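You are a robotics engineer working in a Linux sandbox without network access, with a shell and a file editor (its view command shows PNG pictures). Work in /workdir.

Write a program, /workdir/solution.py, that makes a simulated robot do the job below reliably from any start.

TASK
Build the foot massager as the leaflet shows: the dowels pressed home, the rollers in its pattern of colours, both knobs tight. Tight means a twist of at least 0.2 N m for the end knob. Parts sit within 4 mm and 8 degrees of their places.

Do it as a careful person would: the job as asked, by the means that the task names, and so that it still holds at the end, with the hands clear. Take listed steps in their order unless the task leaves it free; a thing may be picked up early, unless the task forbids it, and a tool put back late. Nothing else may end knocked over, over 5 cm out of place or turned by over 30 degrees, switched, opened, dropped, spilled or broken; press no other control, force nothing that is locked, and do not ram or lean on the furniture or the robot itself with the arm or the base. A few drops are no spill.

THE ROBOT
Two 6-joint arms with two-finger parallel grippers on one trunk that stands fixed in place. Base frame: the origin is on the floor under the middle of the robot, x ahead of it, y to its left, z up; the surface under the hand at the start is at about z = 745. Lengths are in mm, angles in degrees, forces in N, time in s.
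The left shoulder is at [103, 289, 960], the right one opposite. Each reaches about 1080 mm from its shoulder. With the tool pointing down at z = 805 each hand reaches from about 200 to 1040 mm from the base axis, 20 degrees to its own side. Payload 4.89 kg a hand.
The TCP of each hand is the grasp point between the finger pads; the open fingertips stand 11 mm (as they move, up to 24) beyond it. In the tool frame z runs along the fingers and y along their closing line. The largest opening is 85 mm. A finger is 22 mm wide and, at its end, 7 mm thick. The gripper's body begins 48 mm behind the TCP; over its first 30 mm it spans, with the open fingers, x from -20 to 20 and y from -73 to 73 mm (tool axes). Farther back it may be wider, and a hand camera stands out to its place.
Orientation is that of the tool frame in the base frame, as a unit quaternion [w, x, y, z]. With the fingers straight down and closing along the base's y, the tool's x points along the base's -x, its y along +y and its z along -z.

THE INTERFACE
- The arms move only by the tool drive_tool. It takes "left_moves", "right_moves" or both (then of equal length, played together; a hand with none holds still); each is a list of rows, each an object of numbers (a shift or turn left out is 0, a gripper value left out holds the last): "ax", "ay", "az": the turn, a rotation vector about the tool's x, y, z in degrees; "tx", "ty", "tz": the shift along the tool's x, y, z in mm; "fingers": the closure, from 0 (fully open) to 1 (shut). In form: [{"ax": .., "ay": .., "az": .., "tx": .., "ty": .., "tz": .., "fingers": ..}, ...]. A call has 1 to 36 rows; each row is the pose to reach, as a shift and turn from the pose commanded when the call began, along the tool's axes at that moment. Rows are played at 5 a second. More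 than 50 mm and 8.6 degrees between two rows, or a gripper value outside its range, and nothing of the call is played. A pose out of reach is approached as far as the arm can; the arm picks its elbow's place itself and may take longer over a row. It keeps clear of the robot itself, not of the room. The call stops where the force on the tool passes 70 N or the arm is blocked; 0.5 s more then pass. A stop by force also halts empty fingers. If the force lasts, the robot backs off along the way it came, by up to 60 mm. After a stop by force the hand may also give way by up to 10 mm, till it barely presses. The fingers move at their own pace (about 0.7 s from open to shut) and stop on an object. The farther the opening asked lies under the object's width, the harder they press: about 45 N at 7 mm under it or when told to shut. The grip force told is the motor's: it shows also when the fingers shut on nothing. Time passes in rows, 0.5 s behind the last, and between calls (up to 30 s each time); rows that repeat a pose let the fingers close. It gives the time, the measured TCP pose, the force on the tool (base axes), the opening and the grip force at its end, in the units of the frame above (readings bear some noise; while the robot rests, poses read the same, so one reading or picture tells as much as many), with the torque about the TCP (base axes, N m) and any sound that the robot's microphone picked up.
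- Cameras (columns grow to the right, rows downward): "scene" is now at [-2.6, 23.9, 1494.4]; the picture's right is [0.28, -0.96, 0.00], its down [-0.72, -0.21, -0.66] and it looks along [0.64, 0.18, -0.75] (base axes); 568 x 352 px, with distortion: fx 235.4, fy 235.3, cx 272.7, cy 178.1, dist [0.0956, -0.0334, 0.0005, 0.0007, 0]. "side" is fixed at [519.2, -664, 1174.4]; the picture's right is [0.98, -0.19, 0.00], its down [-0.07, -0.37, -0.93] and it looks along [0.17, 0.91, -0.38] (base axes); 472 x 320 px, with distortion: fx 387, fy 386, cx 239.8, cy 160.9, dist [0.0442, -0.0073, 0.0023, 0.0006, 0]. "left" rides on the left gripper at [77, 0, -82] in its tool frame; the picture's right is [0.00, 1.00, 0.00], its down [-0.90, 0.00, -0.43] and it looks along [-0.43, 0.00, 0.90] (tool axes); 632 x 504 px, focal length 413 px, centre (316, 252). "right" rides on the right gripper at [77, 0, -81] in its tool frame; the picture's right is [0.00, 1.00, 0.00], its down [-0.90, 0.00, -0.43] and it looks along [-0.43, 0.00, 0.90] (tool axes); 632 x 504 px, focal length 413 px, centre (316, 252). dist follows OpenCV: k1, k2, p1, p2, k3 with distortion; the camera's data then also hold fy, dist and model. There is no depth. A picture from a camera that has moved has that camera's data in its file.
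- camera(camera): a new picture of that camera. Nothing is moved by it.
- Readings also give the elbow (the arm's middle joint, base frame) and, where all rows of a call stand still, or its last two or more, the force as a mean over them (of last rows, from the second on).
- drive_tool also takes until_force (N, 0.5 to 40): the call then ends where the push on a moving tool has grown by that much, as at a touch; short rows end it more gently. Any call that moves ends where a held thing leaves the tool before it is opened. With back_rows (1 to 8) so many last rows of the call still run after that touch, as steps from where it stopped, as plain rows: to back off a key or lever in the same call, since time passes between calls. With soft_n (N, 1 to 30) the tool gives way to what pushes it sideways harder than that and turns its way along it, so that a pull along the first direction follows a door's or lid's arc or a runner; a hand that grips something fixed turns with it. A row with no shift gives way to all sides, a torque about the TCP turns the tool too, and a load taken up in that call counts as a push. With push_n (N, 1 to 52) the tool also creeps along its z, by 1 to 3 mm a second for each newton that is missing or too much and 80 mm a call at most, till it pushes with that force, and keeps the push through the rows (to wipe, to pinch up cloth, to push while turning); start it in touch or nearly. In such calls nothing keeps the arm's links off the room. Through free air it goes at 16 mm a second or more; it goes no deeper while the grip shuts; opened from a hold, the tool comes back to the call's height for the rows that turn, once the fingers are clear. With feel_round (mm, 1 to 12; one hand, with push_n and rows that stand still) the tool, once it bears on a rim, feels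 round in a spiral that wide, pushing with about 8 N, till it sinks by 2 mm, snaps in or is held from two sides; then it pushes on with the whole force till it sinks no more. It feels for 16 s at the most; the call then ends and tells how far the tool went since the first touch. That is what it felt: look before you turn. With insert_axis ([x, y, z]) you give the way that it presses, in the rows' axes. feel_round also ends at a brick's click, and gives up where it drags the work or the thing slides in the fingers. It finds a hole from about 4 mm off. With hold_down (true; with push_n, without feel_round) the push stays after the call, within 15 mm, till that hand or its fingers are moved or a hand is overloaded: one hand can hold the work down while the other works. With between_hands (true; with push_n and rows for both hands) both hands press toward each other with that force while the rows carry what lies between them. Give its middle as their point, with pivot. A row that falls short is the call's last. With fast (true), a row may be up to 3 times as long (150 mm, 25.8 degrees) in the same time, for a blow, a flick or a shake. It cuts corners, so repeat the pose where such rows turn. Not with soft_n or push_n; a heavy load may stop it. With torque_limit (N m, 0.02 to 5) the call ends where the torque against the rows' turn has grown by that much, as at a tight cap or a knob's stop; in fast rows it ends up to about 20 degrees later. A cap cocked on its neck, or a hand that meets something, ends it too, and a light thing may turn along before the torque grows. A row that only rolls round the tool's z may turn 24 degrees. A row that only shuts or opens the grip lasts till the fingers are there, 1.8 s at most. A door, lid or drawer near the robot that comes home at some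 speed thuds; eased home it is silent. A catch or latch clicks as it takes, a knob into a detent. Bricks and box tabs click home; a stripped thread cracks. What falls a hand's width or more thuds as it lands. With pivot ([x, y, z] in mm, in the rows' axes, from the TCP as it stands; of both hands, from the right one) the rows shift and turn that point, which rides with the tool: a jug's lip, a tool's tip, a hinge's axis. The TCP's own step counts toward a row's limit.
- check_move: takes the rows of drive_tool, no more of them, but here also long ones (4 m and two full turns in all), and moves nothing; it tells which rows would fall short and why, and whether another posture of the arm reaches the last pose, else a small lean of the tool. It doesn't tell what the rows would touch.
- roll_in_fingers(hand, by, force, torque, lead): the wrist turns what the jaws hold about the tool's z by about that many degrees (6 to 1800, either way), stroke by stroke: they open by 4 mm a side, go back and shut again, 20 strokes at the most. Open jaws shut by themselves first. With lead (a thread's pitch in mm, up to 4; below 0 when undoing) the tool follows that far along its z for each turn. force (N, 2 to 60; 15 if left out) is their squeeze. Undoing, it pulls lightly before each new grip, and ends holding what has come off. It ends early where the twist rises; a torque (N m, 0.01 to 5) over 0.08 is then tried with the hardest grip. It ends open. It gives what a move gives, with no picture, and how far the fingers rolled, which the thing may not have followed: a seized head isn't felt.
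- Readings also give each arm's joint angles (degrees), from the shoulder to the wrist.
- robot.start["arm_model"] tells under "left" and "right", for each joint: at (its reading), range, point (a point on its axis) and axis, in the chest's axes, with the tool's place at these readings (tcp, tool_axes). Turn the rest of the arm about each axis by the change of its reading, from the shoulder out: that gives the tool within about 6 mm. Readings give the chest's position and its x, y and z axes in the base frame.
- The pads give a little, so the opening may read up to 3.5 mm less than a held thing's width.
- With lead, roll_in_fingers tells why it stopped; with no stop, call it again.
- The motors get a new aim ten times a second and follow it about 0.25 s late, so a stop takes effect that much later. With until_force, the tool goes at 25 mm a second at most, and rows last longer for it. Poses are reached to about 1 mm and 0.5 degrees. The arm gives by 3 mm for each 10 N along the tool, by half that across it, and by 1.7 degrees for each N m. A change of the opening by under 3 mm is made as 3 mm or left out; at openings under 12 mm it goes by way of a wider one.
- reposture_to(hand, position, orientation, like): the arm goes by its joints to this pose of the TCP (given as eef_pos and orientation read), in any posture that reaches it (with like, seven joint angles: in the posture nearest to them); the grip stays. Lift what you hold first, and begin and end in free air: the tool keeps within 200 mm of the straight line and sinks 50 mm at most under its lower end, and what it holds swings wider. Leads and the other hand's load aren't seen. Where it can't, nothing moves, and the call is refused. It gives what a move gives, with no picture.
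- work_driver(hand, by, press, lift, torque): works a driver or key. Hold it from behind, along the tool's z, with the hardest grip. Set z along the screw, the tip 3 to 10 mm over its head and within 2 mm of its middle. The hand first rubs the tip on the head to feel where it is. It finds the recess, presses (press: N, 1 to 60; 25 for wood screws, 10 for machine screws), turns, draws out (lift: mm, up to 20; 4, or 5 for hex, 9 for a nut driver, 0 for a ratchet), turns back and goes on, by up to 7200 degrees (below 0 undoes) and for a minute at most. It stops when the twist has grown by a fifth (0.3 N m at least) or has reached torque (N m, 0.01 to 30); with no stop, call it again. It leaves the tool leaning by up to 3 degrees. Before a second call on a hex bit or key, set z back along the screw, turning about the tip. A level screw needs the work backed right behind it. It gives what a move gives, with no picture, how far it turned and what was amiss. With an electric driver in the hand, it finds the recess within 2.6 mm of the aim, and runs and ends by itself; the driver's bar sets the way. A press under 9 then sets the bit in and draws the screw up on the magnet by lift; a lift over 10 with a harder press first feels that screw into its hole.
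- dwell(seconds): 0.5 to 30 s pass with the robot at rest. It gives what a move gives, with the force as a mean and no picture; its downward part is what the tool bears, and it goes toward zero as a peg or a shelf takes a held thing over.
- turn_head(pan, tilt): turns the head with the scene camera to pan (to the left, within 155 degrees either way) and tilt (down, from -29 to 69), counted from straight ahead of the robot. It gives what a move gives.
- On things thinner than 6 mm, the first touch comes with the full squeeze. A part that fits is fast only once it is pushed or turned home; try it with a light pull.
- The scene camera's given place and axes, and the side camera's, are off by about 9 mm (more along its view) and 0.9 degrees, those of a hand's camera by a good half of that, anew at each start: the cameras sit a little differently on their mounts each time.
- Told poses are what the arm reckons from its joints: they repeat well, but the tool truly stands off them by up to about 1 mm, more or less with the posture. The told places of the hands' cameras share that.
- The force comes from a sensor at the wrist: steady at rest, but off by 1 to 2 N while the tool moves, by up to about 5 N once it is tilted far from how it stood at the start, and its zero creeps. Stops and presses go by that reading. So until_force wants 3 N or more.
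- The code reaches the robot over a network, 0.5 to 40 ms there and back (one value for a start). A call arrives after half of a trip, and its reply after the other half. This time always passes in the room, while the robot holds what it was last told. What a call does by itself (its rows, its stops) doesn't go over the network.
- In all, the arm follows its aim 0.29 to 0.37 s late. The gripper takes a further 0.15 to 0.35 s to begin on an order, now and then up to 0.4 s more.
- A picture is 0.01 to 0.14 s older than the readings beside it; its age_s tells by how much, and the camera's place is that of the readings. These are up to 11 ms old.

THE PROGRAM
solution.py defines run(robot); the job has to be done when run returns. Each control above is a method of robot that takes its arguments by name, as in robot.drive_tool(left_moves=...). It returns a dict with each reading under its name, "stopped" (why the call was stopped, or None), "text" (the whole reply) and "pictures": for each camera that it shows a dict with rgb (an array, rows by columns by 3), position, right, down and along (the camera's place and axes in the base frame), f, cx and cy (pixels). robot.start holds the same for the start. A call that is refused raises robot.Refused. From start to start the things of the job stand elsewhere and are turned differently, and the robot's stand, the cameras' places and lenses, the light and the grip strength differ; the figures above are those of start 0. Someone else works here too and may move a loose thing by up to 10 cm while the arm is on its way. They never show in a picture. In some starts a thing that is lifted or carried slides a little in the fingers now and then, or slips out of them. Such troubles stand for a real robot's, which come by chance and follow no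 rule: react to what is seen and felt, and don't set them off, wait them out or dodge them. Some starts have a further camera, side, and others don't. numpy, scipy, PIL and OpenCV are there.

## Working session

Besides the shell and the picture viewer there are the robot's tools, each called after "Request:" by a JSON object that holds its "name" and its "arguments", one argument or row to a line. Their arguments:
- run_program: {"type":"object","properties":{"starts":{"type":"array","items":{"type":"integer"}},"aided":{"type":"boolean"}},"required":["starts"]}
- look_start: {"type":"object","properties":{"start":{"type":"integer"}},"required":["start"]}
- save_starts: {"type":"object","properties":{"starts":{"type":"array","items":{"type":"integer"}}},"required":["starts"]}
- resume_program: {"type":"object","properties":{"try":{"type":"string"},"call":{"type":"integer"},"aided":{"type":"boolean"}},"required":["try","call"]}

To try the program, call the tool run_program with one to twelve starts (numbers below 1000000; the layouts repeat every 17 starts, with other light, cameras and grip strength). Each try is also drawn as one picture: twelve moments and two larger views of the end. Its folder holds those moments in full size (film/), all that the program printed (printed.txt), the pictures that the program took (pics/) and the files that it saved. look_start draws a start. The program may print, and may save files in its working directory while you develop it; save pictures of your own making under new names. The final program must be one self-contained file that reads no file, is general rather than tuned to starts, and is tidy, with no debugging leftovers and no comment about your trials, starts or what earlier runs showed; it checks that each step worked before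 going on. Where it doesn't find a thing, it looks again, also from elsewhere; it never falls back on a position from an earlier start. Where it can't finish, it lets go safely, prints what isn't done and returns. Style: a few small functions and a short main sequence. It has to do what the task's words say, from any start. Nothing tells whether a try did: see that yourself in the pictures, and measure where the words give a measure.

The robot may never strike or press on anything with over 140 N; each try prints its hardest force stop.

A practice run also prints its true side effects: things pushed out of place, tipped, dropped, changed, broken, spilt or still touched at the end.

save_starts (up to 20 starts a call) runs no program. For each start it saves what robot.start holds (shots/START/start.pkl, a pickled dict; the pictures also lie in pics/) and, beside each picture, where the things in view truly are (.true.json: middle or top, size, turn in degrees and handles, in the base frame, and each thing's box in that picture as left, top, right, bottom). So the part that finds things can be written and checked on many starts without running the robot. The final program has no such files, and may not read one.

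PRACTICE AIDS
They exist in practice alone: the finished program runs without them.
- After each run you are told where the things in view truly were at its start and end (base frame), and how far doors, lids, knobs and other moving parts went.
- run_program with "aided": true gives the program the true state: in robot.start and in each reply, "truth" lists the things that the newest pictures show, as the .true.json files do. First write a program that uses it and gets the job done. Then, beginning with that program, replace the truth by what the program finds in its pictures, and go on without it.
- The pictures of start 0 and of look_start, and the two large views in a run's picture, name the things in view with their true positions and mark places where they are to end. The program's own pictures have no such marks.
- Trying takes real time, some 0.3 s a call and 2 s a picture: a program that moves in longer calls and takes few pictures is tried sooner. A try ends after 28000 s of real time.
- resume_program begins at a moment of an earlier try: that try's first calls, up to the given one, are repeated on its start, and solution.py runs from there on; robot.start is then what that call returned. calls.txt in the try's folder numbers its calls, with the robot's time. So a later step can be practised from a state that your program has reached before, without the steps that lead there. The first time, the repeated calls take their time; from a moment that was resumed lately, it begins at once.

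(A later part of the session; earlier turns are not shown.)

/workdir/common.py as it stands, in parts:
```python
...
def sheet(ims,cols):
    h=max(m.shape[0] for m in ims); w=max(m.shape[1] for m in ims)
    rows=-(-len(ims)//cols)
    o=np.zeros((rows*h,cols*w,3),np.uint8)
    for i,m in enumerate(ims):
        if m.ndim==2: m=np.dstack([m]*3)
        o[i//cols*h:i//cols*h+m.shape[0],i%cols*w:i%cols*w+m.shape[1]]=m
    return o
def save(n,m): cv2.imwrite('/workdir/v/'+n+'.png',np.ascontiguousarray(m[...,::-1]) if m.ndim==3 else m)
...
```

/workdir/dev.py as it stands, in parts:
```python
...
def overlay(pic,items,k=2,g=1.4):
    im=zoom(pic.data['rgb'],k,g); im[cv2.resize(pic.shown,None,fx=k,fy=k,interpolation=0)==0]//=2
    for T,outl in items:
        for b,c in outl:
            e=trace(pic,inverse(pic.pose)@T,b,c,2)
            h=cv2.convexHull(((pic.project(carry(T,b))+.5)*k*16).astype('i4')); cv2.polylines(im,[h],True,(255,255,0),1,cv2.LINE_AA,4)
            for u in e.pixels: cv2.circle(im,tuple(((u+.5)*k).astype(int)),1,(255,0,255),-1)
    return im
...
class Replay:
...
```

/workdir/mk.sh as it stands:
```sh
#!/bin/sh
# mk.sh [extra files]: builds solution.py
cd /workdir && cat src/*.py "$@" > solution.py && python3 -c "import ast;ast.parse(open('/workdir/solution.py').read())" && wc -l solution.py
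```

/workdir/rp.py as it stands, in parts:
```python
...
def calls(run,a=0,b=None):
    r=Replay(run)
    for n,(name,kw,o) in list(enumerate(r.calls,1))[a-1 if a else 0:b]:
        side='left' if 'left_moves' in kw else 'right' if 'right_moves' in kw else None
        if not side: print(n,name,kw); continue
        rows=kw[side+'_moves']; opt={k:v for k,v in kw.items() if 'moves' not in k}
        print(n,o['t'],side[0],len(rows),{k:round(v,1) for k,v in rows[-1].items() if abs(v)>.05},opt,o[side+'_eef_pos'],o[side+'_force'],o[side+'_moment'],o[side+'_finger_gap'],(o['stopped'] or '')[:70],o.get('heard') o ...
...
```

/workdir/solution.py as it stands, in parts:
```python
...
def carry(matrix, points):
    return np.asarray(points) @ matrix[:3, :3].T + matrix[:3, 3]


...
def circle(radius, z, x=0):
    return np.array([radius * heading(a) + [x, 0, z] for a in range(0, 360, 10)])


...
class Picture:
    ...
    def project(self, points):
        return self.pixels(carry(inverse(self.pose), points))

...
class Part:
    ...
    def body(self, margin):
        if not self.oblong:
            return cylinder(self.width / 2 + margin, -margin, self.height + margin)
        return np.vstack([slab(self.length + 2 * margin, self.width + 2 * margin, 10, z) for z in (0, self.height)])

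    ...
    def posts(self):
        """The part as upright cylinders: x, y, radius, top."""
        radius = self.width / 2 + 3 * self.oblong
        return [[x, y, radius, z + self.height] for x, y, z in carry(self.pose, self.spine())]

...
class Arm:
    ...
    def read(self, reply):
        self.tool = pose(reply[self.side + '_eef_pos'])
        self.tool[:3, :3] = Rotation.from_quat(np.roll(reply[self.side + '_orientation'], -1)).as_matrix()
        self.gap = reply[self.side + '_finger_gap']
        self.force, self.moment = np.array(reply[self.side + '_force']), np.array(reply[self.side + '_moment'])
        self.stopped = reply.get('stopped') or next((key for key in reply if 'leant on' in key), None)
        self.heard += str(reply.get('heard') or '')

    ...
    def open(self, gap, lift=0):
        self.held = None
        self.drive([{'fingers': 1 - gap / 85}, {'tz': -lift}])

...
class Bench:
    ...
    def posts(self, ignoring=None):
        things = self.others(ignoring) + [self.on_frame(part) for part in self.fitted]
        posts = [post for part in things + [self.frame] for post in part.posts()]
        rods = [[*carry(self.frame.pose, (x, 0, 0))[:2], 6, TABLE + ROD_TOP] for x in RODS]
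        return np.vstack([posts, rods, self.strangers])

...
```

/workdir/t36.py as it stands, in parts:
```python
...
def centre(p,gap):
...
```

```bash
cd /workdir && cat src/f_job.py
```

```text
# ---------------------------------------------------------------- the job

STEPS = ([Part('dowel', pose((x, 0, DOWEL_TOP - 143))) for x in DOWELS]
         + [Part(kind, pose((x, 0, BASE_TOP + 30 * n))) for n, layer in enumerate(STUDDED_LAYERS) for kind, x in zip(layer, DOWELS)]
         + [Part(kind, pose((x, 0, BASE_TOP + 40 * n))) for n, layer in enumerate(RIBBED_LAYERS) for kind, x in zip(layer, RODS)]
         + [Part('rail', pose(UP * SHOULDER))] + [Part('knob', pose((x, 0, SHOULDER + 16))) for x in RODS])

# The heights of a part's underside where it first meets the frame, and where it is surely on its way.
ENTRY = {'dowel': (BASE_TOP, BASE_TOP - 3.5), 'red': (DOWEL_TOP, DOWEL_TOP - 10), 'brown': (DOWEL_TOP, DOWEL_TOP - 10),
         'ribbed': (ROD_TOP, SHOULDER - 10), 'rail': (ROD_TOP, SHOULDER + 4), 'knob': (ROD_TOP, ROD_TOP + 4)}
# How a part is felt in: mm a row, the forces at which to stop in turn, how many places are tried and how far apart.
Feel = namedtuple('Feel', 'speed forces places spacing')
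FEEL = {'dowel': Feel(1.5, [14, 18], 13, 1.7), 'red': Feel(5, [9], 7, 2.3), 'brown': Feel(5, [9], 7, 2.3),
        'ribbed': Feel(4, [10], 7, 2.3), 'rail': Feel(1.5, [4, 12], 19, 1.2), 'knob': Feel(2, [5], 7, 2)}
HONEYCOMB = sorted((i * heading(0) + j * heading(60) for i, j in product(range(-2, 3), repeat=2)), key=np.linalg.norm)


def best_take(bench, arm, part, tilt):
    return bench.best_pose(arm, part, tilt, part.pose, TABLE + 240, bench.posts(ignoring=part))


def best_put(bench, arm, step, tilt):
    """The best way to hold a part on the frame, as far down its peg as the hand has room."""
    if step.kind == 'knob' and tilt or step.kind == 'rail' and tilt < -14:
        return Choice(np.inf, None)
    goal, posts = bench.on_frame(step), bench.posts()
    heights = np.arange(0, max(ENTRY[step.kind][1] - step.place[2] - 8, 1), 10)
    ways = [(bench.best_pose(arm, goal, tilt, raised(goal.pose, height), TABLE + 240, posts), height) for height in heights]
    return min((Choice(way.cost + height / 3, way.tool) for way, height in ways), key=cost_of)


def cost_of(choice):
    return choice[0]


def close_looks(bench, arm, part, tool):
    """Pictures of a part: first from over it, then from two other sides, since something tall may hide it."""
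    yield arm.look()
    yield from filter(None, (bench.view(arm, part.place, yaw_and_tilt(tool)[0] + turn, TABLE + 240) for turn in (90, -90)))


def pick(bench, arm, part, tool):
    """Takes a loose part, after a close look at it."""
    say(' pick', part.kind, part.fallen, part.place, arm.side, np.round(yaw_and_tilt(tool)))  # DEV
    above, others = raised(tool, 90), bench.others(part)
    bench.use(arm).travel(above, part.width + 16)
    before = part.place  # DEV
    if not any(part.confirmed([picture], (16, 8, 4, 2)) for picture in close_looks(bench, arm, part, tool)):
        say('  unseen', round(part.share, 2))  # DEV
        raise Setback(f'a {part.kind} part was no longer in its place')
    say('  seen', round(part.share, 2), part.place - before)  # DEV
    if arm.tool[2, 3] > above[2, 3] + 10:
        arm.travel(above, part.width + 16)
    yaw, tilt = yaw_and_tilt(tool)
    upright = part.pose @ pose(turn=UP * part.symmetry * round((yaw - yaw_of(part.pose)) / part.symmetry))
    if arm.move(upright @ inverse(grip_on(part, tilt)), until_force=6):
        raise Setback(f'the fingers met something on the way to a {part.kind} part')
    arm.shut()
    say('  gap', arm.gap, show(inverse(grip_on(part, tilt)) @ inverse(arm.tool) @ upright))  # DEV
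    if abs(arm.gap - part.width) > 3:
        raise Setback(f'the fingers missed a {part.kind} part')
    bench.parts, arm.held, arm.grip = others, part, inverse(arm.tool) @ upright
    arm.grip[1, 3] = grip_on(part, tilt)[1, 3]
    part.pose, arm.first_grip, arm.tilt = upright, arm.grip, round(tilt)
    arm.move(raised(arm.tool, 30), step=15)
    arm.rise(arm.safe_height())


def put_down(bench, arm, tool):
    """Stands the held part on the table."""
    part = arm.held
    tool = raised(tool, part.place[2] - (tool @ arm.grip)[2, 3])
    arm.travel(raised(tool, 40))
    arm.move(raised(tool, -6), step=10, until_force=4)
    part.pose = pose([*place_of(arm.load())[:2], part.place[2]], UP * yaw_of(arm.load()))
    say('  down', part.kind, show(arm.load()), arm.force)  # DEV
    arm.open(part.width + 14)
    bench.parts.append(part)
    arm.rise(arm.safe_height())


def put_back(bench, arm):
    put_down(bench, arm, best_take(bench, arm, arm.held, arm.tilt).tool)


def free_spots(bench, part):
    spots = grid(bench.table, np.arange(70, 380, 50), np.arange(bench.middle - 400, min(bench.middle + 400, -120), 50))
    spots, posts = spots.reshape(-1, 3), bench.posts(ignoring=part)
    room = (np.linalg.norm(spots[:, None, :2] - posts[:, :2], axis=2) - posts[:, 2]).min(1)
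    return [Part(part.kind, pose(spot, UP * yaw), part.fallen) for spot in spots[room > part.length / 2 + 25]
            for yaw in range(0, part.symmetry, 45)]


def relay(bench, parts, user, user_tilt):
    """Moves one of some parts, by whatever hold gets it, to a free spot where an arm can take it with a tilt."""
    ways = [(best_take(bench, arm, part.regarded(turn), tilt).cost + 8 * bench.holds_tried.count((arm, tilt)), part, turn, arm, tilt)
            for part in parts for turn in range(0, 360, 90 if part.fallen == 1 else 360) for arm in bench.arms for tilt in TILTS]
    cost, part, turn, arm, tilt = min(ways, key=cost_of)
    spots = [(best_take(bench, arm, spot.regarded(turn), tilt).cost + best_take(bench, user, spot, user_tilt).cost
              + np.linalg.norm(spot.place - part.place) / 50, spot) for spot in free_spots(bench, part) if np.isfinite(cost)]
    spot_cost, spot = min(spots, key=cost_of, default=(np.inf, None))
    say(' relay', turn, cost, spot_cost)  # DEV
    bench.sought = part.place
    if part.kind == 'dowel' or np.isinf(spot_cost):
        raise Setback(f'no {part.kind} part could be reached')
    bench.holds_tried.append((arm, tilt))
    pick(bench, arm, part.regarded(turn), best_take(bench, arm, part.regarded(turn), tilt).tool)
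    put_down(bench, arm, best_take(bench, arm, spot.regarded(turn), tilt).tool)
    bench.parts[-1], bench.sought = bench.parts[-1].regarded(-turn), None
    return bench.parts[-1]


def take(bench, parts, uses):
    """Takes one of some parts by a hold (arm, tilt) whose use costs little, if need be by way of a free spot."""
    uses = {hold: cost + 5 * (hold[0] is not bench.working) + 8 * bench.holds_tried.count(hold)
            for hold, cost in uses.items() if np.isfinite(cost)}
    if not uses:
        raise Setback('the frame was out of reach')
    ways = [(best_take(bench, arm, part, tilt).cost + use + np.linalg.norm(part.place - bench.frame.place) / 25, part, arm, tilt)
            for part in parts for (arm, tilt), use in uses.items()]
    cost, part, arm, tilt = min(ways, key=cost_of)
    say(' cost', np.round(cost))  # DEV
    if np.isinf(cost):
        arm, tilt = min(uses, key=uses.get)
        part = relay(bench, parts, arm, tilt)
    bench.holds_tried.append((arm, tilt))
    pick(bench, arm, part, best_take(bench, arm, part, tilt).tool)
    return arm


def stand_up(bench, part):
    """Turns a fallen part a quarter turn back: the hand takes it tilted one way and puts it down tilted the other."""
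    arm = take(bench, [part], {(arm, 50): 0 for arm in bench.arms})
    arm.held, arm.tilt = Part(part.kind, part.pose, part.fallen - 1), arm.tilt - 90
    arm.grip = arm.grip @ toppled(part.kind, part.fallen) @ inverse(toppled(part.kind, arm.held.fallen))
    put_aside(bench, arm)


def put_aside(bench, arm):
    """Puts the held part on a free spot near where it was."""
    ways = [(best_take(bench, arm, spot, arm.tilt), np.linalg.norm(spot.place - arm.held.place))
            for spot in free_spots(bench, arm.held)]
    cost, tool = min(((way.cost + distance / 50, way.tool) for way, distance in ways), key=cost_of, default=(np.inf, None))
    if np.isinf(cost):
        raise Setback('there was no free spot on the table')
    put_down(bench, arm, tool)


def fetch(bench, step):
    """Gets an upright part for a step into a hand that can fit it."""
    for arm in bench.arms:
        if arm.held:
            return arm
    while parts := [part for part in bench.parts if part.kind == step.kind]:
        if upright := [part for part in parts if not part.fallen]:
            return take(bench, upright, {(arm, tilt): best_put(bench, arm, step, tilt).cost for arm, tilt in product(bench.arms, TILTS)})
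        stand_up(bench, max(parts, key=lambda part: part.share))
    raise Setback(f'no {step.kind} part was found')


def aim(bench, arm, step, tool):
    """Looks at the frame and the held part together; returns the pose at which to let the part go."""
    yaw, tilt = yaw_and_tilt(tool)
    goal = inverse(bench.frame.pose) @ tool @ grip_on(step, tilt)
    spots = [(50, 75), (-50, 75), (-50, -75), (50, -75)] if step.kind == 'rail' else [step.place[:2]]
    views = []
    for spot in carry(bench.frame.pose, [(x, y, ENTRY[step.kind][0]) for x, y in spots]):
        tools = [viewpoint(spot + ahead * heading(yaw), yaw, tilt, height)
                 for height in (TABLE + 240, arm.safe_height()) for ahead in (0, 20, -20)]
        costs = bench.costs(arm, tools, arm.spheres(), bench.posts())
        views.append(Choice(costs.min(), tools[costs.argmin()]))
    pictures = []
    for view in [view for view in views if np.isfinite(view.cost)] or views[:1]:
        arm.travel(view.tool)
        pictures.append(arm.look())
    if not bench.measure_frame(pictures):
        raise Setback('the frame was no longer in its place')
    return bench.frame.pose @ goal


def gauge(bench, arm, hole):
    """Touches the frame beside a hole with the held dowel. That tells better than a picture how far it has slid."""
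    arm.grip = arm.first_grip
    spots = [pose(aside * bench.frame.pose[:3, 1]) @ hole for aside in (15, -15)]
    spot = spots[bench.costs(arm, spots @ inverse(arm.grip), hand_spheres(arm.gap), bench.posts()).argmin()]
    arm.travel(raised(spot, 30) @ inverse(arm.grip))
    if not arm.bring(raised(spot, -8), step=2, until_force=FEEL['dowel'].forces[0]):
        raise Setback('the dowel did not meet the frame')
    slid = arm.load()[2, 3] - spot[2, 3]
    say('  gauge', round(slid, 1), arm.force)  # DEV
    arm.grip = inverse(arm.tool) @ raised(arm.load(), -slid)
    arm.bring(raised(spot, 10))
    arm.look()


def feel_in(arm, goal, entry, entered):
    """Lowers the held part from its entry height toward a pose. Where it does not enter, it is lifted clear again."""
    hover, feel = raised(goal, entry + 4 - goal[2, 3]), FEEL[arm.held.kind]
    arm.line_up(hover)
    weight = arm.force[2]
    for force in feel.forces:
        touched = arm.bring(raised(goal, -3), step=feel.speed, until_force=force)
        say('  try', touched, show(inverse(goal) @ arm.load()), 'z', round(arm.load()[2, 3] - TABLE, 1), arm.force)  # DEV
        if not touched or arm.load()[2, 3] > (entry + entered) / 2:
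            break
    if arm.load()[2, 3] < entered:
        return True
    arm.look()
    arm.bring(hover)
    jammed = arm.force[2] < weight - 5
    if jammed:
        say('  JAMMED', arm.force)  # DEV
        arm.bring(goal, step=feel.speed, until_force=20)
    return jammed


def nudges(kind):
    """The changes of a part's pose to try, the likeliest first. The rail has to meet two rods, so it is also twisted."""
    feel, twists = FEEL[kind], (0, .7, -.7) if kind == 'rail' else (0,)
    return [pose(feel.spacing * spot, UP * twist) for twist in twists for spot in HONEYCOMB[:feel.places]]


def set_on(bench, arm, step):
    """Lowers the held part into its hole or onto its pegs, feeling for the way in."""
    put = best_put(bench, bench.use(arm), step, arm.tilt)
    if np.isinf(put.cost):
        put_back(bench, arm)
        raise Setback('the frame was out of reach')
    goal = aim(bench, arm, step, put.tool)
    entry, entered = (bench.frame.place[2] + height for height in ENTRY[step.kind])
    say(' put', np.round(yaw_and_tilt(put.tool)), 'at', place_of(goal))  # DEV
    if step.kind == 'dowel':
        gauge(bench, arm, raised(goal, entry - goal[2, 3]))
    else:
        arm.travel(raised(goal, entry + 15 - goal[2, 3]) @ inverse(arm.grip))
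    if not any(feel_in(arm, goal @ nudge, entry, entered) for nudge in nudges(step.kind)):
        if step.kind in ('red', 'brown', 'rail'):
            put_back(bench, arm)
            for dowel in STEPS[:2]:
                straighten(bench, dowel)
        raise Setback(f'a {step.kind} part would not go on')
    if step.kind == 'knob':
        start_thread(arm)
    arm.open(step.width + 14)
    arm.rise(arm.safe_height())


def upright_hold(bench, step):
    """The arm that best reaches a fitted part from straight above, and its tool pose there."""
    ways = [(best_put(bench, arm, step, 0), arm) for arm in bench.arms]
    way, arm = min(ways, key=lambda way: way[0].cost + 5 * (way[1] is not bench.working))
    if np.isinf(way.cost):
        raise Setback(f'the {step.kind} was out of reach')
    return bench.use(arm), way.tool


def height_on_frame(bench, step):
    """Looks how far the part of a step stands above its place on the frame; None if it is not there."""
    top = bench.on_frame(step).place + UP * step.height
    views = (bench.view(arm, top, yaw_and_tilt(arm.tool)[0], TABLE + 240)
             for arm in sorted(bench.arms, key=lambda arm: arm is not bench.working))
    picture = next(filter(None, views), None)
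    if not picture or not bench.measure_frame([picture], [step]) and not bench.measure_frame([picture]):
        raise Setback('the frame was not seen in its place')
    picture = bench.seen_from_above(picture, bench.frame.pose, bench.fitted, step.place[2] + step.height)
    spread = {'dowel': (1, 1, 2, 1, 1, 0), 'knob': (1, 1, 4, 0, 0, 0)}.get(step.kind, (1, 1, 1, 0, 0, 0))
    expected = bench.on_frame(step).pose
    found, share = locate([(picture, step.on_frame)], expected, spread, (12, 6, 2) if step.kind == 'knob' else (4, 2))
    say('  on', round(share, 2), show(inverse(expected) @ found))  # DEV
    return found[2, 3] - expected[2, 3] if share > .52 else None


def on_dowel(bench, dowel):
    """The arm and the tool pose at which shut fingertips stand on a dowel that is home."""
    arm, tool = upright_hold(bench, dowel)
    return arm, pose(carry(bench.frame.pose, [*dowel.place[:2], DOWEL_TOP + fingertip(0)]) - place_of(tool)) @ tool


def press_home(bench, dowel):
    """Presses a dowel down with the shut fingertips, a little harder each time and without drifting aside."""
    arm, tool = on_dowel(bench, dowel)
    arm.travel(raised(tool, 20), 0)
    arm.move(raised(tool, -5), step=3, until_force=5)
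    say('  touch', place_of(arm.tool) - place_of(tool), arm.force)  # DEV
    for _ in range(14):
        proud = arm.tool[2, 3] - tool[2, 3]
        if arm.force[2] > 48 or proud < -4:
            break
        arm.move(raised(tool, proud - 2.5))
        say('  press', place_of(arm.tool) - place_of(tool), arm.force, arm.heard)  # DEV
    arm.move(raised(tool, 20))
    if proud < -4 or proud > 2.3 and not any('snap' in hand.heard for hand in bench.arms):
        raise Setback('a dowel did not go home')


def straighten(bench, dowel):
    """A dowel has play in its hole. A pinch at its top from two sides sets it upright."""
    arm, tool = on_dowel(bench, dowel)
    crossed = [tool @ pose(turn=UP * angle) for angle in (90, -90)]
    for pinch in tool, crossed[bench.costs(arm, crossed, hand_spheres(34)).argmin()]:
        arm.travel(raised(pinch, 15), 34)
        if not arm.move(raised(pinch, -9), until_force=6):
            arm.shut()
            say('  pinch', arm.gap, arm.force)  # DEV
            arm.open(34)
    arm.rise(arm.safe_height())


def turn(arm, by, rate, **options):
    rows = math.ceil(abs(by) / rate)
    arm.drive([{'az': by * (n + 1) / rows} for n in range(rows)], **options)
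    say('  turn', round(by), place_of(arm.tool), round(float(arm.posture(arm.tool)[2])), arm.force, arm.moment, arm.gap, bool(arm.stopped))  # DEV
    return bool(arm.stopped)


def start_thread(arm):
    turn(arm, 160 - arm.posture(arm.tool)[2], 15, push_n=4, torque_limit=.12)


def regrip(arm, tool, roll):
    """Opens, rolls the wrist back to an angle and grips the knob again, no lower than a tool pose."""
    place = [*tool[:2, 3], max(arm.tool[2, 3], tool[2, 3])]
    arm.open(40, lift=5)
    turn(arm, roll - arm.posture(arm.tool)[2], 24)
    arm.move(tool_pose(place, yaw_and_tilt(arm.tool)[0], 0))
    arm.shut()
    if abs(arm.gap - KINDS['knob'].width) > 3:
        raise Setback('the fingers missed a knob')


def tighten(bench, step):
    """Screws a knob down stroke by stroke. Pressing on it keeps the frame from turning along."""
    arm, tool = upright_hold(bench, step)
    arm.travel(raised(tool, 30), 40)
    arm.move(raised(tool, 6), until_force=5)
    tight = False
    for _ in range(12):
        regrip(arm, tool, -160)
        if turn(arm, 320, 9, push_n=10, torque_limit=.15):
            regrip(arm, tool, 0)
            arm.drive([{}] * 6, push_n=16)
            if tight := turn(arm, 28, .8, push_n=16, torque_limit=.38) or arm.moment[2] > .32:
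                break
    arm.open(42, lift=5)
    arm.rise(arm.safe_height())
    height = height_on_frame(bench, step)
    if not tight or height is None or height > 5:
        raise Setback('a knob did not come down tight')


def clear_hands(bench):
    for arm in bench.arms:
        if not arm.held and arm.gap < 75:
            arm.open(min(arm.gap + 12, 85))
        arm.rise(arm.safe_height())


def do_step(bench, step):
    """Fits a part and makes it fast. After a setback it takes stock of the table and tries again."""
    bench.holds_tried, bench.sought = [], None
    for arm in bench.arms:
        arm.heard = ''
    for attempt in range(10):
        try:
            if attempt:
                clear_hands(bench)
            if attempt or not bench.frame:
                bench.survey()
                say('  survey', dict(__import__('collections').Counter(p.kind for p in bench.parts)))  # DEV
            if not attempt or any(arm.held for arm in bench.arms) or height_on_frame(bench, step) is None:
                set_on(bench, fetch(bench, step), step)
                if height_on_frame(bench, step) is None:
                    raise Setback(f'a {step.kind} part did not stay in its place')
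            if step.kind == 'dowel':
                press_home(bench, step)
                straighten(bench, step)
            if step.kind == 'knob':
                tighten(bench, step)
            bench.fitted.append(step)
            return True
        except (Setback, bench.robot.Refused) as setback:
            say('SETBACK', len(bench.robot.calls), setback)  # DEV
            print('Setback:', setback)
    return False


def leave(bench):
    """Puts back what is still held and takes the hands away."""
    for arm in bench.arms:
        with suppress(Setback, bench.robot.Refused):
            if arm.held:
                put_down(bench, arm, arm.held.pose @ inverse(arm.grip))
            clear_hands(bench)
            bench.park(arm)


def run(robot):
    bench = Bench(robot)
    for step in STEPS:
        say('STEP', step.kind, step.place, 'call', len(robot.calls), 't', robot.t)  # DEV
        if not do_step(bench, step):
            print('Not done:', ', '.join(step.kind for step in STEPS[len(bench.fitted):]))
            break
    leave(bench)
```

```bash
cd /workdir && cat devlog.py cont.py mkstate.py t64.py dev.py grab.py ed.py common.py; ls runs | tail -30; cat runs/033_start41/log.txt | cut -c1-220 | tail -60
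```

```text
# ---- dev logging
import pickle, time, traceback
LOG = open('log.txt', 'w')
def say(*a): print(*a, file=LOG, flush=True)
np.set_printoptions(suppress=True, precision=2, linewidth=250)
def show(T): return np.r_[T[:3, 3], Rotation.from_matrix(T[:3, :3]).as_rotvec(degrees=True)].round(1)
def true_frame(T):
    for t in REC.truth or []:
        if 'frame' in t['name']: return np.r_[T[:2, 3] - t['centre'][:2], wrap(2 * (yaw_of(T) - t['yaw'])) / 2].round(1)
class Recorder:
    def __init__(s, robot):
        s.r, s.start, s.Refused, s.calls, s.truth, s.t = robot, robot.start, robot.Refused, [], None, 0
    def __getattr__(s, name):
        def call(**kw):
            o = getattr(s.r, name)(**kw); rec = dict(o); s.t = o.get('t', s.t)
            if o.get('truth'): s.truth = o['truth']
            if o.get('pictures'):
                rec['pictures'] = {k: dict(p, rgb=cv2.imencode('.png', p['rgb'], [cv2.IMWRITE_PNG_COMPRESSION, 1])[1]) for k, p in o['pictures'].items()}
            s.calls.append((name, kw, rec))
            if o.get('heard') or (o.get('stopped') and 'as much as was asked' not in o['stopped']): say('   !', len(s.calls), round(s.t), name, o.get('heard'), (o.get('stopped') or '')[:120])
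            for k in o:
                if 'leant' in k or 'out of reach' in k: say('   ! leant/reach', len(s.calls), k, str(o[k])[:100])
            return o
        return call
real_run = run
def run(robot):
    global REC
    REC = Recorder(robot)
    try: real_run(REC)
    except Exception: say(traceback.format_exc()); print('CRASH')
    finally: pickle.dump((robot.start, REC.calls), open('calls.pkl', 'wb'))

def begin(robot):
    robot.start = dict(robot.start, arm_model=STATE['arm_model'], pictures={s: robot.camera(camera=s)['pictures'][s] for s in ('left', 'right', 'scene')})
    robot.start['chest position'] = STATE['chest']
    bench = Bench(robot); bench.table[:], bench.middle = STATE['table'], STATE['middle']
    for arm in bench.arms: arm.mount, arm.mount_error = np.array(STATE['mounts'][arm.side]), 1.5
    bench.strangers, bench.fitted, bench.surveys = np.zeros((0, 4)), STEPS[:STATE['done']], 1
    clear_hands(bench)
    return bench
def run(robot):
    bench = begin(robot)
    last = max(n for n, step in enumerate(STEPS) if step.kind == STEPS[STATE['done']].kind)
    print(all(do_step(bench, step) for step in STEPS[STATE['done']:last + 1]))
    leave(bench)
# mkstate.py RUN NMAX: state_lit.py with the bench's state by call NMAX
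import pickle,numpy as np,dev,sys,os
def bench_at(run,nmax):
    src=open(f'/workdir/runs/{run}/solution.py').read().split('# ---- dev logging')[0]
    g={'say':lambda *a:None,'show':dev.show,'true_frame':lambda T:None,'print':lambda *a:None}; exec(src,g)
    r=dev.Replay(run); r.calls=r.calls[:nmax]; r.t=0; B=[]; oi=g['Bench'].__init__
    def init(s,*a): B.append(s); oi(s,*a)
    g['Bench'].__init__=init
    try: g['run'](r)
    except dev.Replay.End as e: print(e)
    return r,B[0]
if __name__=='__main__':
    r,b=bench_at(sys.argv[1],int(sys.argv[2]))
    st=dict(arm_model={k:{'point':np.array(v['point']).tolist()} for k,v in r.start['arm_model'].items()},chest=list(r.start['chest position']),
        mounts={a.side:a.mount.tolist() for a in b.arms},frame=b.frame.pose.tolist(),table=b.table.tolist(),middle=float(b.middle),done=len(b.fitted))
    open(sys.argv[3] if len(sys.argv)>3 else '/workdir/state_lit.py','w').write('\nSTATE = '+repr(st)+'\n')
from dev import *
ims=[]
for a in sys.argv[1:]:
    run,x,y=a.split(','); r=Replay(run); P=np.array([float(x),float(y),765]); best=[]
    for n in range(len(r.calls)-1,len(r.calls)-70,-1):
        if r.calls[n][0]=='camera':
            d=list(r.reply(n)['pictures'].values())[0]; p=Picture(d,told_pose(d)); u=p.project(P)
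            best.append((np.linalg.norm(u-(316,170)),n,u,d['rgb']))
    _,n,u,rgb=min(best,key=lambda b:b[0]); im=zoom(rgb,1,1.3); cv2.circle(im,tuple(u.astype(int)),45,(255,255,0),1); ims.append(im[:400]); print(run,n+1)
save('a',sheet(ims,2))
from common import *
import sys,time
for f in sorted(glob.glob('/workdir/src/*.py')): exec(compile(open(f).read(),f,'exec'))
np.set_printoptions(suppress=True,precision=2,linewidth=220)
def overlay(pic,items,k=2,g=1.4):
    im=zoom(pic.data['rgb'],k,g); im[cv2.resize(pic.shown,None,fx=k,fy=k,interpolation=0)==0]//=2
    for T,outl in items:
        for b,c in outl:
            e=trace(pic,inverse(pic.pose)@T,b,c,2)
            h=cv2.convexHull(((pic.project(carry(T,b))+.5)*k*16).astype('i4')); cv2.polylines(im,[h],True,(255,255,0),1,cv2.LINE_AA,4)
            for u in e.pixels: cv2.circle(im,tuple(((u+.5)*k).astype(int)),1,(255,0,255),-1)
    return im
def say(*a): print(*a)
def show(T): return np.r_[T[:3, 3], Rotation.from_matrix(T[:3, :3]).as_rotvec(degrees=True)].round(1)
def true_frame(T): return None
class Replay:
    class Refused(Exception): pass
    class End(BaseException): pass
    def __init__(s,run):
        s.start,s.calls=pickle.load(open(f'/workdir/runs/{run}/calls.pkl','rb')); s.n=0; s.truth=None
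    def reply(s,n):
        o=dict(s.calls[n][2])
        if o.get('pictures'): o['pictures']={k:dict(p,rgb=cv2.imdecode(p['rgb'],1)) for k,p in o['pictures'].items()}
        return o
    def __getattr__(s,name):
        def call(**kw):
            if s.n>=len(s.calls) or s.calls[s.n][0]!=name: raise s.End(f'diverged at {s.n}')
            s.n+=1; o=s.reply(s.n-1); s.truth=o.get('truth') or s.truth; s.t=o.get('t',0); return o
        return call
# replays a run with the solution.py it was made with; returns every look with its state
from common import *
import dev,sys,os
def grab(run):
    f=f'/workdir/runs/{run}/looks.pkl'
    if os.path.exists(f): return pickle.load(open(f,'rb'))
    src=open(f'/workdir/runs/{run}/solution.py').read().split('# ---- dev logging')[0]
    g={'say':lambda *a:None,'show':dev.show,'true_frame':lambda T:None}; exec(src,g)
    r=dev.Replay(run); out=[]; B=[]
    oi=g['Bench'].__init__
    def init(s,*a): B.append(s); oi(s,*a)
    g['Bench'].__init__=init
    ol=g['Arm'].look
    def look(s,*a):
        grip=None if s.grip is None else s.grip.copy(); p=ol(s,*a); b=B[0]
        out.append(dict(n=r.n,side=s.side,mount=s.mount,tool=s.tool,gap=s.gap,held=s.held and s.held.kind,grip=grip,fn=sys._getframe(1).f_code.co_name,
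            frame=b.frame and b.frame.pose,fitted=[(q.kind,q.pose) for q in b.fitted],parts=[(q.kind,q.pose) for q in b.parts],truth=r.truth,
            part=(lambda q:q and (q.kind,q.pose))(sys._getframe(1).f_locals.get('part'))))
        return p
    g['Arm'].look=look
    r.t=0
    class R(dev.Replay):
        pass
    try: g['run'](r)
    except BaseException as e: print('replay end',repr(e),r.n,len(r.calls))
    pickle.dump(out,open(f,'wb')); return out
_R={}
def pic(run,L,fingers=False):
    if run not in _R: _R[run]=dev.Replay(run)
    return dev.Picture(_R[run].reply(L['n']-1)['pictures'][L['side']],L['mount'],L['tool'])  # runs 019 on
def sub(f,a,b,new):
    s=open(f).read(); i=s.index(a); j=s.index(b,i) if b else len(s); open(f,'w').write(s[:i]+new+s[j:])
def rep(f,a,b):
    s=open(f).read(); assert a in s,a; open(f,'w').write(s.replace(a,b))
A,B,C,D,E,F=['/workdir/src/'+n+'.py' for n in 'a_head b_vision c_parts d_arm e_bench f_job'.split()]
import pickle,cv2,numpy as np,json,glob
def start(i): return pickle.load(open(f'/workdir/shots/{i}/start.pkl','rb'))
def truth(i):
    th={}
    for f in glob.glob(f'/workdir/shots/{i}/pics/*.true.json'):
        for t in json.load(open(f))['things']: th[(t['name'],tuple(t['centre']))]=t
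    return list(th.values())
def sheet(ims,cols):
    h=max(m.shape[0] for m in ims); w=max(m.shape[1] for m in ims)
    rows=-(-len(ims)//cols)
    o=np.zeros((rows*h,cols*w,3),np.uint8)
    for i,m in enumerate(ims):
        if m.ndim==2: m=np.dstack([m]*3)
        o[i//cols*h:i//cols*h+m.shape[0],i%cols*w:i%cols*w+m.shape[1]]=m
    return o
def save(n,m): cv2.imwrite('/workdir/v/'+n+'.png',np.ascontiguousarray(m[...,::-1]) if m.ndim==3 else m)
def zoom(m,k,g=1.0): return cv2.resize(np.clip(m*float(g),0,255).astype(np.uint8),None,fx=k,fy=k,interpolation=cv2.INTER_CUBIC)
def data(i):
    f=sorted(glob.glob(f'/workdir/runs/00[34]_start{i}/shots.pkl'))
    return pickle.load(open(f[-1],'rb')) if f else None
HAVE=[0,1,2,3,4,5,6,7,8,10,11,12]
026_start34
026_start35
026_start36
026_start37
026_start38
026_start43
026_start46
026_start50
027_start35
028_start39
028_start40
028_start41
028_start42
028_start44
028_start45
028_start47
028_start48
028_start49
028_start52
029_start47
030_start47
031_start41
031_start44
031_start45
031_start47
031_start48
031_start52
032_start41
033_start41
034_start44
  planks [(array([765.68,  90.89, 746.05]), np.float64(0.74)), (array([887.65,  96.87, 745.56]), np.float64(0.31))]
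  survey {'rail': 1, 'stand': 1, 'ribbed': 1, 'knob': 2}
 cost 44.0
 pick ribbed 0 [ 988.15 -199.72  745.  ] right [  0. -28.]
  seen 0.82 [ 0.38 -0.52  0.  ]
  gap 38.9 [-0.1 -1.1 -0.6 -0.4  0.4 -0.2]
  grip ribbed 0.86 [ 1.   0.1 -1.   0.1 -0.4 -0. ]
  frame 0.6 [-1.2  1.9 -0.7 -0.5] truth None
 put [ 67. -28.] at [775.56 170.11 841.32]
  try False [ 0.3 -0.  -1.3 -0.1 -0.2  0.1] z 95.0 [1.2 3.6 0. ]
  frame 0.67 [-0.9 -0.1  0.2  0.2] truth None
  on 0.72 [ 0.4 -0.3 -0.7  0.   0.   0. ]
SETBACK 51 no ribbed part was found
  planks [(array([888.36,  96.13, 743.89]), np.float64(0.36)), (array([765.64,  89.38, 744.93]), np.float64(0.83))]
  survey {'rail': 1, 'stand': 1, 'knob': 2}
  frame 0.66 [ 0.7 -0.2 -1.2 -0. ] truth None
  on 0.07 [-0.   0.2 -0.1  0.   0.   0. ]
SETBACK 81 no ribbed part was found
  planks [(array([888.35,  96.33, 746.3 ]), np.float64(0.31)), (array([765.61,  89.74, 745.95]), np.float64(0.68))]
  survey {'rail': 1, 'stand': 1, 'knob': 2}
  frame 0.73 [ 0.5  0.6 -1.2  0.2] truth None
  on 0.25 [ 0.3 -0.2  0.1  0.   0.   0. ]
SETBACK 111 no ribbed part was found
  planks [(array([887.77,  96.54, 744.23]), np.float64(0.37)), (array([765.44,  89.7 , 745.44]), np.float64(0.83))]
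  survey {'rail': 1, 'stand': 1, 'knob': 2}
  frame 0.61 [ 0.6 -0.4 -1.  -0.1] truth None
  on 0.1 [ 0.1  0.3 -0.1  0.   0.  -0. ]
SETBACK 141 no ribbed part was found
  planks [(array([888.11,  96.57, 745.32]), np.float64(0.37)), (array([765.78,  89.92, 745.  ]), np.float64(0.8))]
  survey {'rail': 1, 'stand': 1, 'knob': 2}
  frame 0.68 [ 0.2  0.5 -0.6 -0. ] truth None
  on 0.1 [ 0.   0.2 -0.   0.   0.   0. ]
SETBACK 171 no ribbed part was found
  planks [(array([765.1 ,  89.86, 745.65]), np.float64(0.73)), (array([887.4 ,  96.89, 745.1 ]), np.float64(0.33))]
  survey {'rail': 1, 'stand': 1, 'knob': 2}
  frame 0.72 [ 0.2 -0.4 -0.8  0.2] truth None
  on 0.16 [-0.2  0.2 -0.   0.   0.   0. ]
SETBACK 200 no ribbed part was found
  planks [(array([888.46,  96.6 , 743.99]), np.float64(0.36)), (array([765.77,  89.6 , 744.97]), np.float64(0.8))]
  survey {'rail': 1, 'stand': 1, 'ribbed': 1, 'knob': 2}
  frame 0.65 [ 0.2  0.1 -1.2 -0.1] truth None
  on 0.11 [ 0.5  0.4 -0.1  0.   0.   0. ]
 cost inf
 relay 0 inf inf
SETBACK 230 no ribbed part could be reached
  planks [(array([888.48,  96.47, 745.99]), np.float64(0.29)), (array([765.37,  89.59, 746.12]), np.float64(0.71))]
  survey {'rail': 1, 'stand': 1, 'knob': 2}
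  frame 0.68 [ 0.3  1.  -1.2  0.3] truth None
  on 0.23 [ 0.2 -0.   0.1  0.   0.   0. ]
SETBACK 269 no ribbed part was found
  planks [(array([888.04,  95.82, 744.29]), np.float64(0.37)), (array([765.68,  89.25, 745.15]), np.float64(0.82))]
  survey {'rail': 1, 'stand': 1, 'knob': 2}
  frame 0.61 [ 1.   0.  -0.6 -0.1] truth None
  on 0.08 [-0.   0.1 -0.   0.   0.  -0. ]
SETBACK 307 no ribbed part was found
  planks [(array([888.5 ,  96.11, 744.68]), np.float64(0.31)), (array([765.35,  89.84, 745.02]), np.float64(0.74))]
  survey {'rail': 1, 'stand': 1, 'knob': 2}
  frame 0.67 [ 0.2 -0.  -0.5 -0. ] truth None
  on 0.11 [-0.2  0.5 -0.1  0.   0.  -0. ]
SETBACK 346 no ribbed part was found
```

```bash
cd /workdir && python3 t64.py 033_start41,934,93 033_start41,1004,210 && ls runs/033_start41 && head -30 runs/033_start41/log.txt | cut -c1-200
```

```text
033_start41 340
033_start41 284
calls.pkl
calls.txt
film
film.png
log.txt
pics
printed.txt
solution.py
   ! 4 598 drive_tool thud 
  planks [(array([765.68,  90.89, 746.05]), np.float64(0.74)), (array([887.65,  96.87, 745.56]), np.float64(0.31))]
  survey {'rail': 1, 'stand': 1, 'ribbed': 1, 'knob': 2}
 cost 44.0
 pick ribbed 0 [ 988.15 -199.72  745.  ] right [  0. -28.]
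  seen 0.82 [ 0.38 -0.52  0.  ]
  gap 38.9 [-0.1 -1.1 -0.6 -0.4  0.4 -0.2]
  grip ribbed 0.86 [ 1.   0.1 -1.   0.1 -0.4 -0. ]
  frame 0.6 [-1.2  1.9 -0.7 -0.5] truth None
 put [ 67. -28.] at [775.56 170.11 841.32]
  try False [ 0.3 -0.  -1.3 -0.1 -0.2  0.1] z 95.0 [1.2 3.6 0. ]
  frame 0.67 [-0.9 -0.1  0.2  0.2] truth None
  on 0.72 [ 0.4 -0.3 -0.7  0.   0.   0. ]
SETBACK 51 no ribbed part was found
  planks [(array([888.36,  96.13, 743.89]), np.float64(0.36)), (array([765.64,  89.38, 744.93]), np.float64(0.83))]
  survey {'rail': 1, 'stand': 1, 'knob': 2}
  frame 0.66 [ 0.7 -0.2 -1.2 -0. ] truth None
  on 0.07 [-0.   0.2 -0.1  0.   0.   0. ]
SETBACK 81 no ribbed part was found
  planks [(array([888.35,  96.33, 746.3 ]), np.float64(0.31)), (array([765.61,  89.74, 745.95]), np.float64(0.68))]
  survey {'rail': 1, 'stand': 1, 'knob': 2}
  frame 0.73 [ 0.5  0.6 -1.2  0.2] truth None
  on 0.25 [ 0.3 -0.2  0.1  0.   0.   0. ]
SETBACK 111 no ribbed part was found
  planks [(array([887.77,  96.54, 744.23]), np.float64(0.37)), (array([765.44,  89.7 , 745.44]), np.float64(0.83))]
  survey {'rail': 1, 'stand': 1, 'knob': 2}
  frame 0.61 [ 0.6 -0.4 -1.  -0.1] truth None
  on 0.1 [ 0.1  0.3 -0.1  0.   0.  -0. ]
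SETBACK 141 no ribbed part was found
  planks [(array([888.11,  96.57, 745.32]), np.float64(0.37)), (array([765.78,  89.92, 745.  ]), np.float64(0.8))]
```

View /workdir/v/a.png

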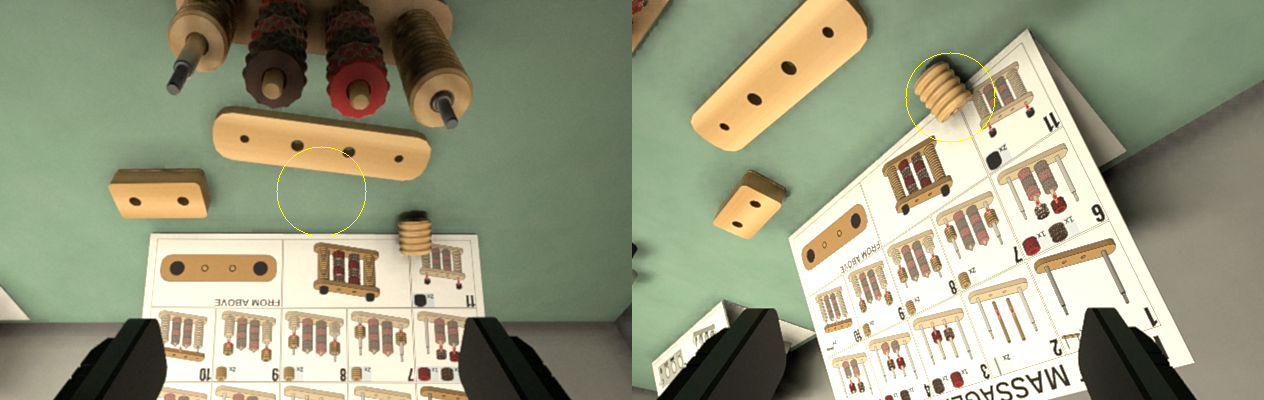

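```bash
cd /workdir
./mk.sh st45.py cont.py devlog.py
```

```text
1309 solution.py
```

Request:
{"name": "resume_program", "arguments": {
  "try": "runs/028_start45",
  "call": 433
}}

```text
start 45: the program ran to its end; ended at 1301 s after 394 calls; force stops 0; side effects: none; picture: runs/035_start45/film.png
truly, at the start (base frame, mm): massager frame middle [691.0, 225.0, 827.0], turned -92.0 degrees; ribbed roller middle [546.0, 188.0, 765.0], turned -88.0 degrees; ribbed roller middle [649.0, 440.0, 765.0], turned 124.0 degrees; ribbed roller middle [653.0, 31.0, 765.0], turned 178.0 degrees; brown studded roller middle [801.0, 555.0, 760.0], turned -51.0 degrees; red studded roller middle [731.0, 567.0, 760.0], turned -105.0 degrees; brown studded roller middle [515.0, 29.0, 760.0], turned 106.0 degrees; red studded roller middle [937.0, -83.0, 760.0], turned 62.0 degrees; red studded roller middle [618.0, 340.0, 760.0], turned 121.0 degrees; brown studded roller middle [757.0, 39.0, 760.0], turned -9.0 degrees; red studded roller middle [590.0, 35.0, 760.0], turned 14.0 degrees; brown studded roller middle [856.0, 112.0, 760.0], turned 72.0 degrees; ribbed roller middle [765.0, 216.0, 765.0], turned 136.0 degrees; ribbed roller middle [555.0, 123.0, 765.0], turned 98.0 degrees; ribbed roller middle [577.0, -85.0, 765.0], turned 91.0 degrees; side rail middle [841.0, 301.0, 753.0], turned -90.0 degrees
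truly, at the end (base frame, mm): massager frame middle [690.0, 223.0, 827.0], turned -91.0 degrees; ribbed roller middle [691.0, 304.0, 781.0], turned 16.0 degrees; ribbed roller middle [688.0, 142.0, 821.0], turned 43.0 degrees; ribbed roller middle [691.0, 304.0, 821.0], turned -106.0 degrees; brown studded roller middle [688.0, 196.0, 866.0], turned -168.0 degrees; red studded roller middle [689.0, 196.0, 836.0], turned 133.0 degrees; brown studded roller middle [689.0, 196.0, 806.0], turned 86.0 degrees; red studded roller middle [689.0, 249.0, 866.0], turned 75.0 degrees; red studded roller middle [690.0, 250.0, 806.0], turned 131.0 degrees; brown studded roller middle [690.0, 250.0, 776.0], turned -29.0 degrees; red studded roller middle [689.0, 196.0, 776.0], turned 50.0 degrees; brown studded roller middle [689.0, 250.0, 836.0], turned 29.0 degrees; ribbed roller middle [751.0, 136.0, 764.0], turned 171.0 degrees; ribbed roller middle [688.0, 142.0, 781.0], turned 32.0 degrees; ribbed roller middle [691.0, 304.0, 861.0], turned 179.0 degrees; side rail middle [841.0, 301.0, 753.0], turned -90.0 degrees
Setback: no ribbed part could be reached
Setback: no ribbed part could be reached
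Setback: no ribbed part could be reached
Setback: no ribbed part could be reached
Setback: no ribbed part could be reached
Setback: no ribbed part could be reached
Setback: no ribbed part could be reached
Setback: no ribbed part could be reached
Setback: no ribbed part could be reached
Setback: no ribbed part could be reached
False
```

```bash
cd /workdir && cut -c1-150 runs/035_start45/log.txt | grep -vE "planks|frame" | head -50; ./mk.sh st48.py cont.py devlog.py
```

```text
  survey {'rail': 1, 'stand': 1, 'ribbed': 2, 'knob': 2}
 cost 22.0
 pick ribbed 0 [ 627.95 -137.71  745.  ] left [-30.  -0.]
  seen 0.99 [ 1.18 -0.27  0.  ]
  gap 38.8 [ 0.3 -0.8 -0.2 -0.2 -0.1  0. ]
  grip ribbed 0.97 [ 0.1 -0.1 -0.3  0.   0.1 -0. ]
 put [59. -0.] at [691.25 304.11 839.86]
  try False [ 0.2  0.   0.4 -0.1  0.1 -0.1] z 95.3 [-0.7  0.9  6.7]
  on 0.76 [ 0.2 -0.1  0.1  0.   0.  -0. ]
 cost inf
 relay 0 inf inf
SETBACK 48 no ribbed part could be reached
  survey {'rail': 1, 'stand': 1, 'ribbed': 1, 'knob': 2}
  on 0.12 [ 0.1 -0.2 -0.1  0.   0.   0. ]
 cost inf
 relay 0 inf inf
SETBACK 85 no ribbed part could be reached
  survey {'rail': 1, 'stand': 1, 'ribbed': 1, 'knob': 2}
  on 0.38 [-0.5  0.2 -0.5  0.   0.  -0. ]
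 cost inf
 relay 0 inf inf
SETBACK 123 no ribbed part could be reached
  survey {'rail': 1, 'stand': 1, 'ribbed': 1, 'knob': 2}
  on 0.18 [ 0.2  0.2 -0.   0.   0.   0. ]
 cost inf
 relay 0 inf inf
SETBACK 161 no ribbed part could be reached
  survey {'rail': 1, 'stand': 1, 'ribbed': 1, 'knob': 2}
  on 0.18 [ 0.1  0.4 -0.   0.   0.   0. ]
 cost inf
 relay 0 inf inf
SETBACK 200 no ribbed part could be reached
  survey {'rail': 1, 'stand': 1, 'ribbed': 1, 'knob': 2}
  on 0.28 [ 0.1  0.3  0.   0.   0.  -0. ]
 cost inf
 relay 0 inf inf
SETBACK 238 no ribbed part could be reached
  survey {'rail': 1, 'stand': 1, 'ribbed': 1, 'brown': 1, 'knob': 2}
  on 0.14 [ 0.4 -0.1  0.1  0.   0.  -0. ]
 cost inf
 relay 0 inf inf
SETBACK 276 no ribbed part could be reached
  survey {'rail': 1, 'stand': 1, 'ribbed': 1, 'knob': 2}
  on 0.44 [-0.3  0.6 -0.2  0.   0.  -0. ]
 cost inf
 relay 0 inf inf
SETBACK 315 no ribbed part could be reached
  survey {'rail': 1, 'stand': 1, 'ribbed': 1, 'knob': 2}
  on 0.14 [ 0.2  0.4 -0.   0.   0.  -0. ]
 cost inf
1309 solution.py
```

Request:
{"name": "resume_program", "arguments": {
  "try": "runs/028_start48",
  "call": 237
}}

```text
start 48: the program ran to its end; ended at 546 s after 98 calls; force stops 0; side effects: none; picture: runs/036_start48/film.png
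truly, at the start (base frame, mm): massager frame middle [683.0, 104.0, 827.0], turned -94.0 degrees; ribbed roller middle [576.0, 18.0, 765.0], turned -176.0 degrees; ribbed roller middle [884.0, 258.0, 765.0], turned 7.0 degrees; ribbed roller middle [728.0, -199.0, 765.0], turned -98.0 degrees; brown studded roller middle [580.0, 391.0, 760.0], turned 166.0 degrees; red studded roller middle [597.0, 291.0, 760.0], turned 90.0 degrees; brown studded roller middle [535.0, -153.0, 760.0], turned 70.0 degrees; red studded roller middle [718.0, -137.0, 760.0], turned 95.0 degrees; red studded roller middle [733.0, 378.0, 760.0], turned 165.0 degrees; brown studded roller middle [604.0, -105.0, 760.0], turned -82.0 degrees; red studded roller middle [632.0, -190.0, 760.0], turned -176.0 degrees; brown studded roller middle [679.0, 444.0, 760.0], turned -125.0 degrees; ribbed roller middle [501.0, 135.0, 765.0], turned -114.0 degrees; ribbed roller middle [683.0, -74.0, 765.0], turned -9.0 degrees; ribbed roller middle [572.0, 97.0, 765.0], turned -49.0 degrees; side rail middle [799.0, 111.0, 753.0], turned 86.0 degrees
truly, at the end (base frame, mm): massager frame middle [683.0, 104.0, 827.0], turned -94.0 degrees; ribbed roller middle [576.0, 18.0, 765.0], turned -176.0 degrees; ribbed roller middle [884.0, 258.0, 765.0], turned 7.0 degrees; ribbed roller middle [728.0, -199.0, 765.0], turned -98.0 degrees; brown studded roller middle [685.0, 131.0, 836.0], turned 115.0 degrees; red studded roller middle [685.0, 131.0, 806.0], turned 41.0 degrees; brown studded roller middle [681.0, 76.0, 806.0], turned 62.0 degrees; red studded roller middle [681.0, 77.0, 776.0], turned 83.0 degrees; red studded roller middle [682.0, 77.0, 836.0], turned 87.0 degrees; brown studded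 roller middle [685.0, 131.0, 776.0], turned -64.0 degrees; red studded roller middle [685.0, 130.0, 866.0], turned 79.0 degrees; brown studded roller middle [679.0, 444.0, 760.0], turned -125.0 degrees; ribbed roller middle [501.0, 135.0, 765.0], turned -114.0 degrees; ribbed roller middle [683.0, -74.0, 765.0], turned -9.0 degrees; ribbed roller middle [572.0, 97.0, 765.0], turned -49.0 degrees; side rail middle [799.0, 111.0, 753.0], turned 86.0 degrees
Setback: no red part could be reached
True
```

```bash
cd /workdir && cut -c1-150 runs/036_start48/log.txt | grep -vE "planks|frame" | head -50
```

```text
  survey {'rail': 1, 'stand': 1, 'ribbed': 6, 'brown': 1, 'red': 1, 'knob': 2}
 cost inf
 relay 0 inf inf
SETBACK 30 no red part could be reached
  survey {'rail': 1, 'stand': 1, 'ribbed': 6, 'brown': 1, 'red': 1, 'knob': 2}
  on 0.14 [-0.5  0.7 -0.1  0.   0.   0. ]
 cost 45.0
 pick red 0 [ 667.97 -345.13  745.  ] right [-210.   -0.]
  seen 0.82 [-0.2  1.2  0. ]
  gap 38.4 [-0.7  0.6 -0.2  0.2  0.1 -0.1]
  grip red 0.8 [-0.7  0.  -0.6 -0.1  0.2  0. ]
 put [41. -0.] at [684.9  130.51 851.46]
  try False [ 0.2 -0.4 -1.  -0.1 -0.1  0. ] z 105.4 [-1.1  0.2  5.4]
  on 0.89 [ 0.  -0.4 -0.9  0.   0.   0. ]
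```

```bash
cd /workdir && cat > why.py <<'E'
# why.py RUN N kind: bench of a recorded run (its own code) at call N; top view + per-hold limits
import sys,pickle,numpy as np,dev,cv2
from common import *
def bench_at(run,nmax):
    src=open(f'/workdir/runs/{run}/solution.py').read().split('# ---- dev logging')[0]
    g={'say':lambda *a:None,'show':dev.show,'true_frame':lambda T:None,'print':lambda *a:None}; exec(src,g)
    r=dev.Replay(run); r.calls=r.calls[:nmax]; r.t=0; B=[]; oi=g['Bench'].__init__
    def init(s,*a): B.append(s); oi(s,*a)
    g['Bench'].__init__=init
    try: g['run'](r)
    except dev.Replay.End as e: pass
    return g,r,B[0]
def top(b,centre,half=200,k=2):
    im=np.full((2*half*k,2*half*k,3),255,np.uint8); P=lambda x,y:(int((centre[1]-y+half)*k),int((centre[0]-x+half)*k))
    for x,y,r,t in sorted(b.posts().tolist(),key=lambda p:p[3]):
        v=int(np.clip(230-(t-745)*1.2,0,255)); cv2.circle(im,P(x,y),int(r*k),(v,v,255),-1)
    for p in b.parts:
        cv2.polylines(im,[cv2.convexHull(np.array([P(*q[:2]) for q in dev.carry(p.pose,p.body(0))]))],True,(255,0,0),1)
    return im
if __name__=='__main__':
    g,r,b=bench_at(sys.argv[1],int(sys.argv[2]))
    for p in b.parts: print(p.kind,p.fallen,p.place,round(g['yaw_of'](p.pose)),round(p.share,2))
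    part=[p for p in b.parts if p.kind==sys.argv[3]][0]
    best=min(b.map.pictures,key=lambda p:np.linalg.norm(p.project(part.place)-(316,170)))
    save('a',sheet([top(b,part.place,125),dev.overlay(best,[(part.pose,part.outlines)],1)],2))
E
python3 why.py 035_start45 85 ribbed
```

```text
rail 0 [840.04 300.69 745.  ] 90 0.79
stand 0 [765.41 -68.16 745.  ] 113 0.93
ribbed 1 [750.91 136.41 745.  ] 82 0.76
knob 0 [527.9  296.78 745.  ] 0 0.86
knob 0 [555.42 409.71 745.  ] 0 0.77
```

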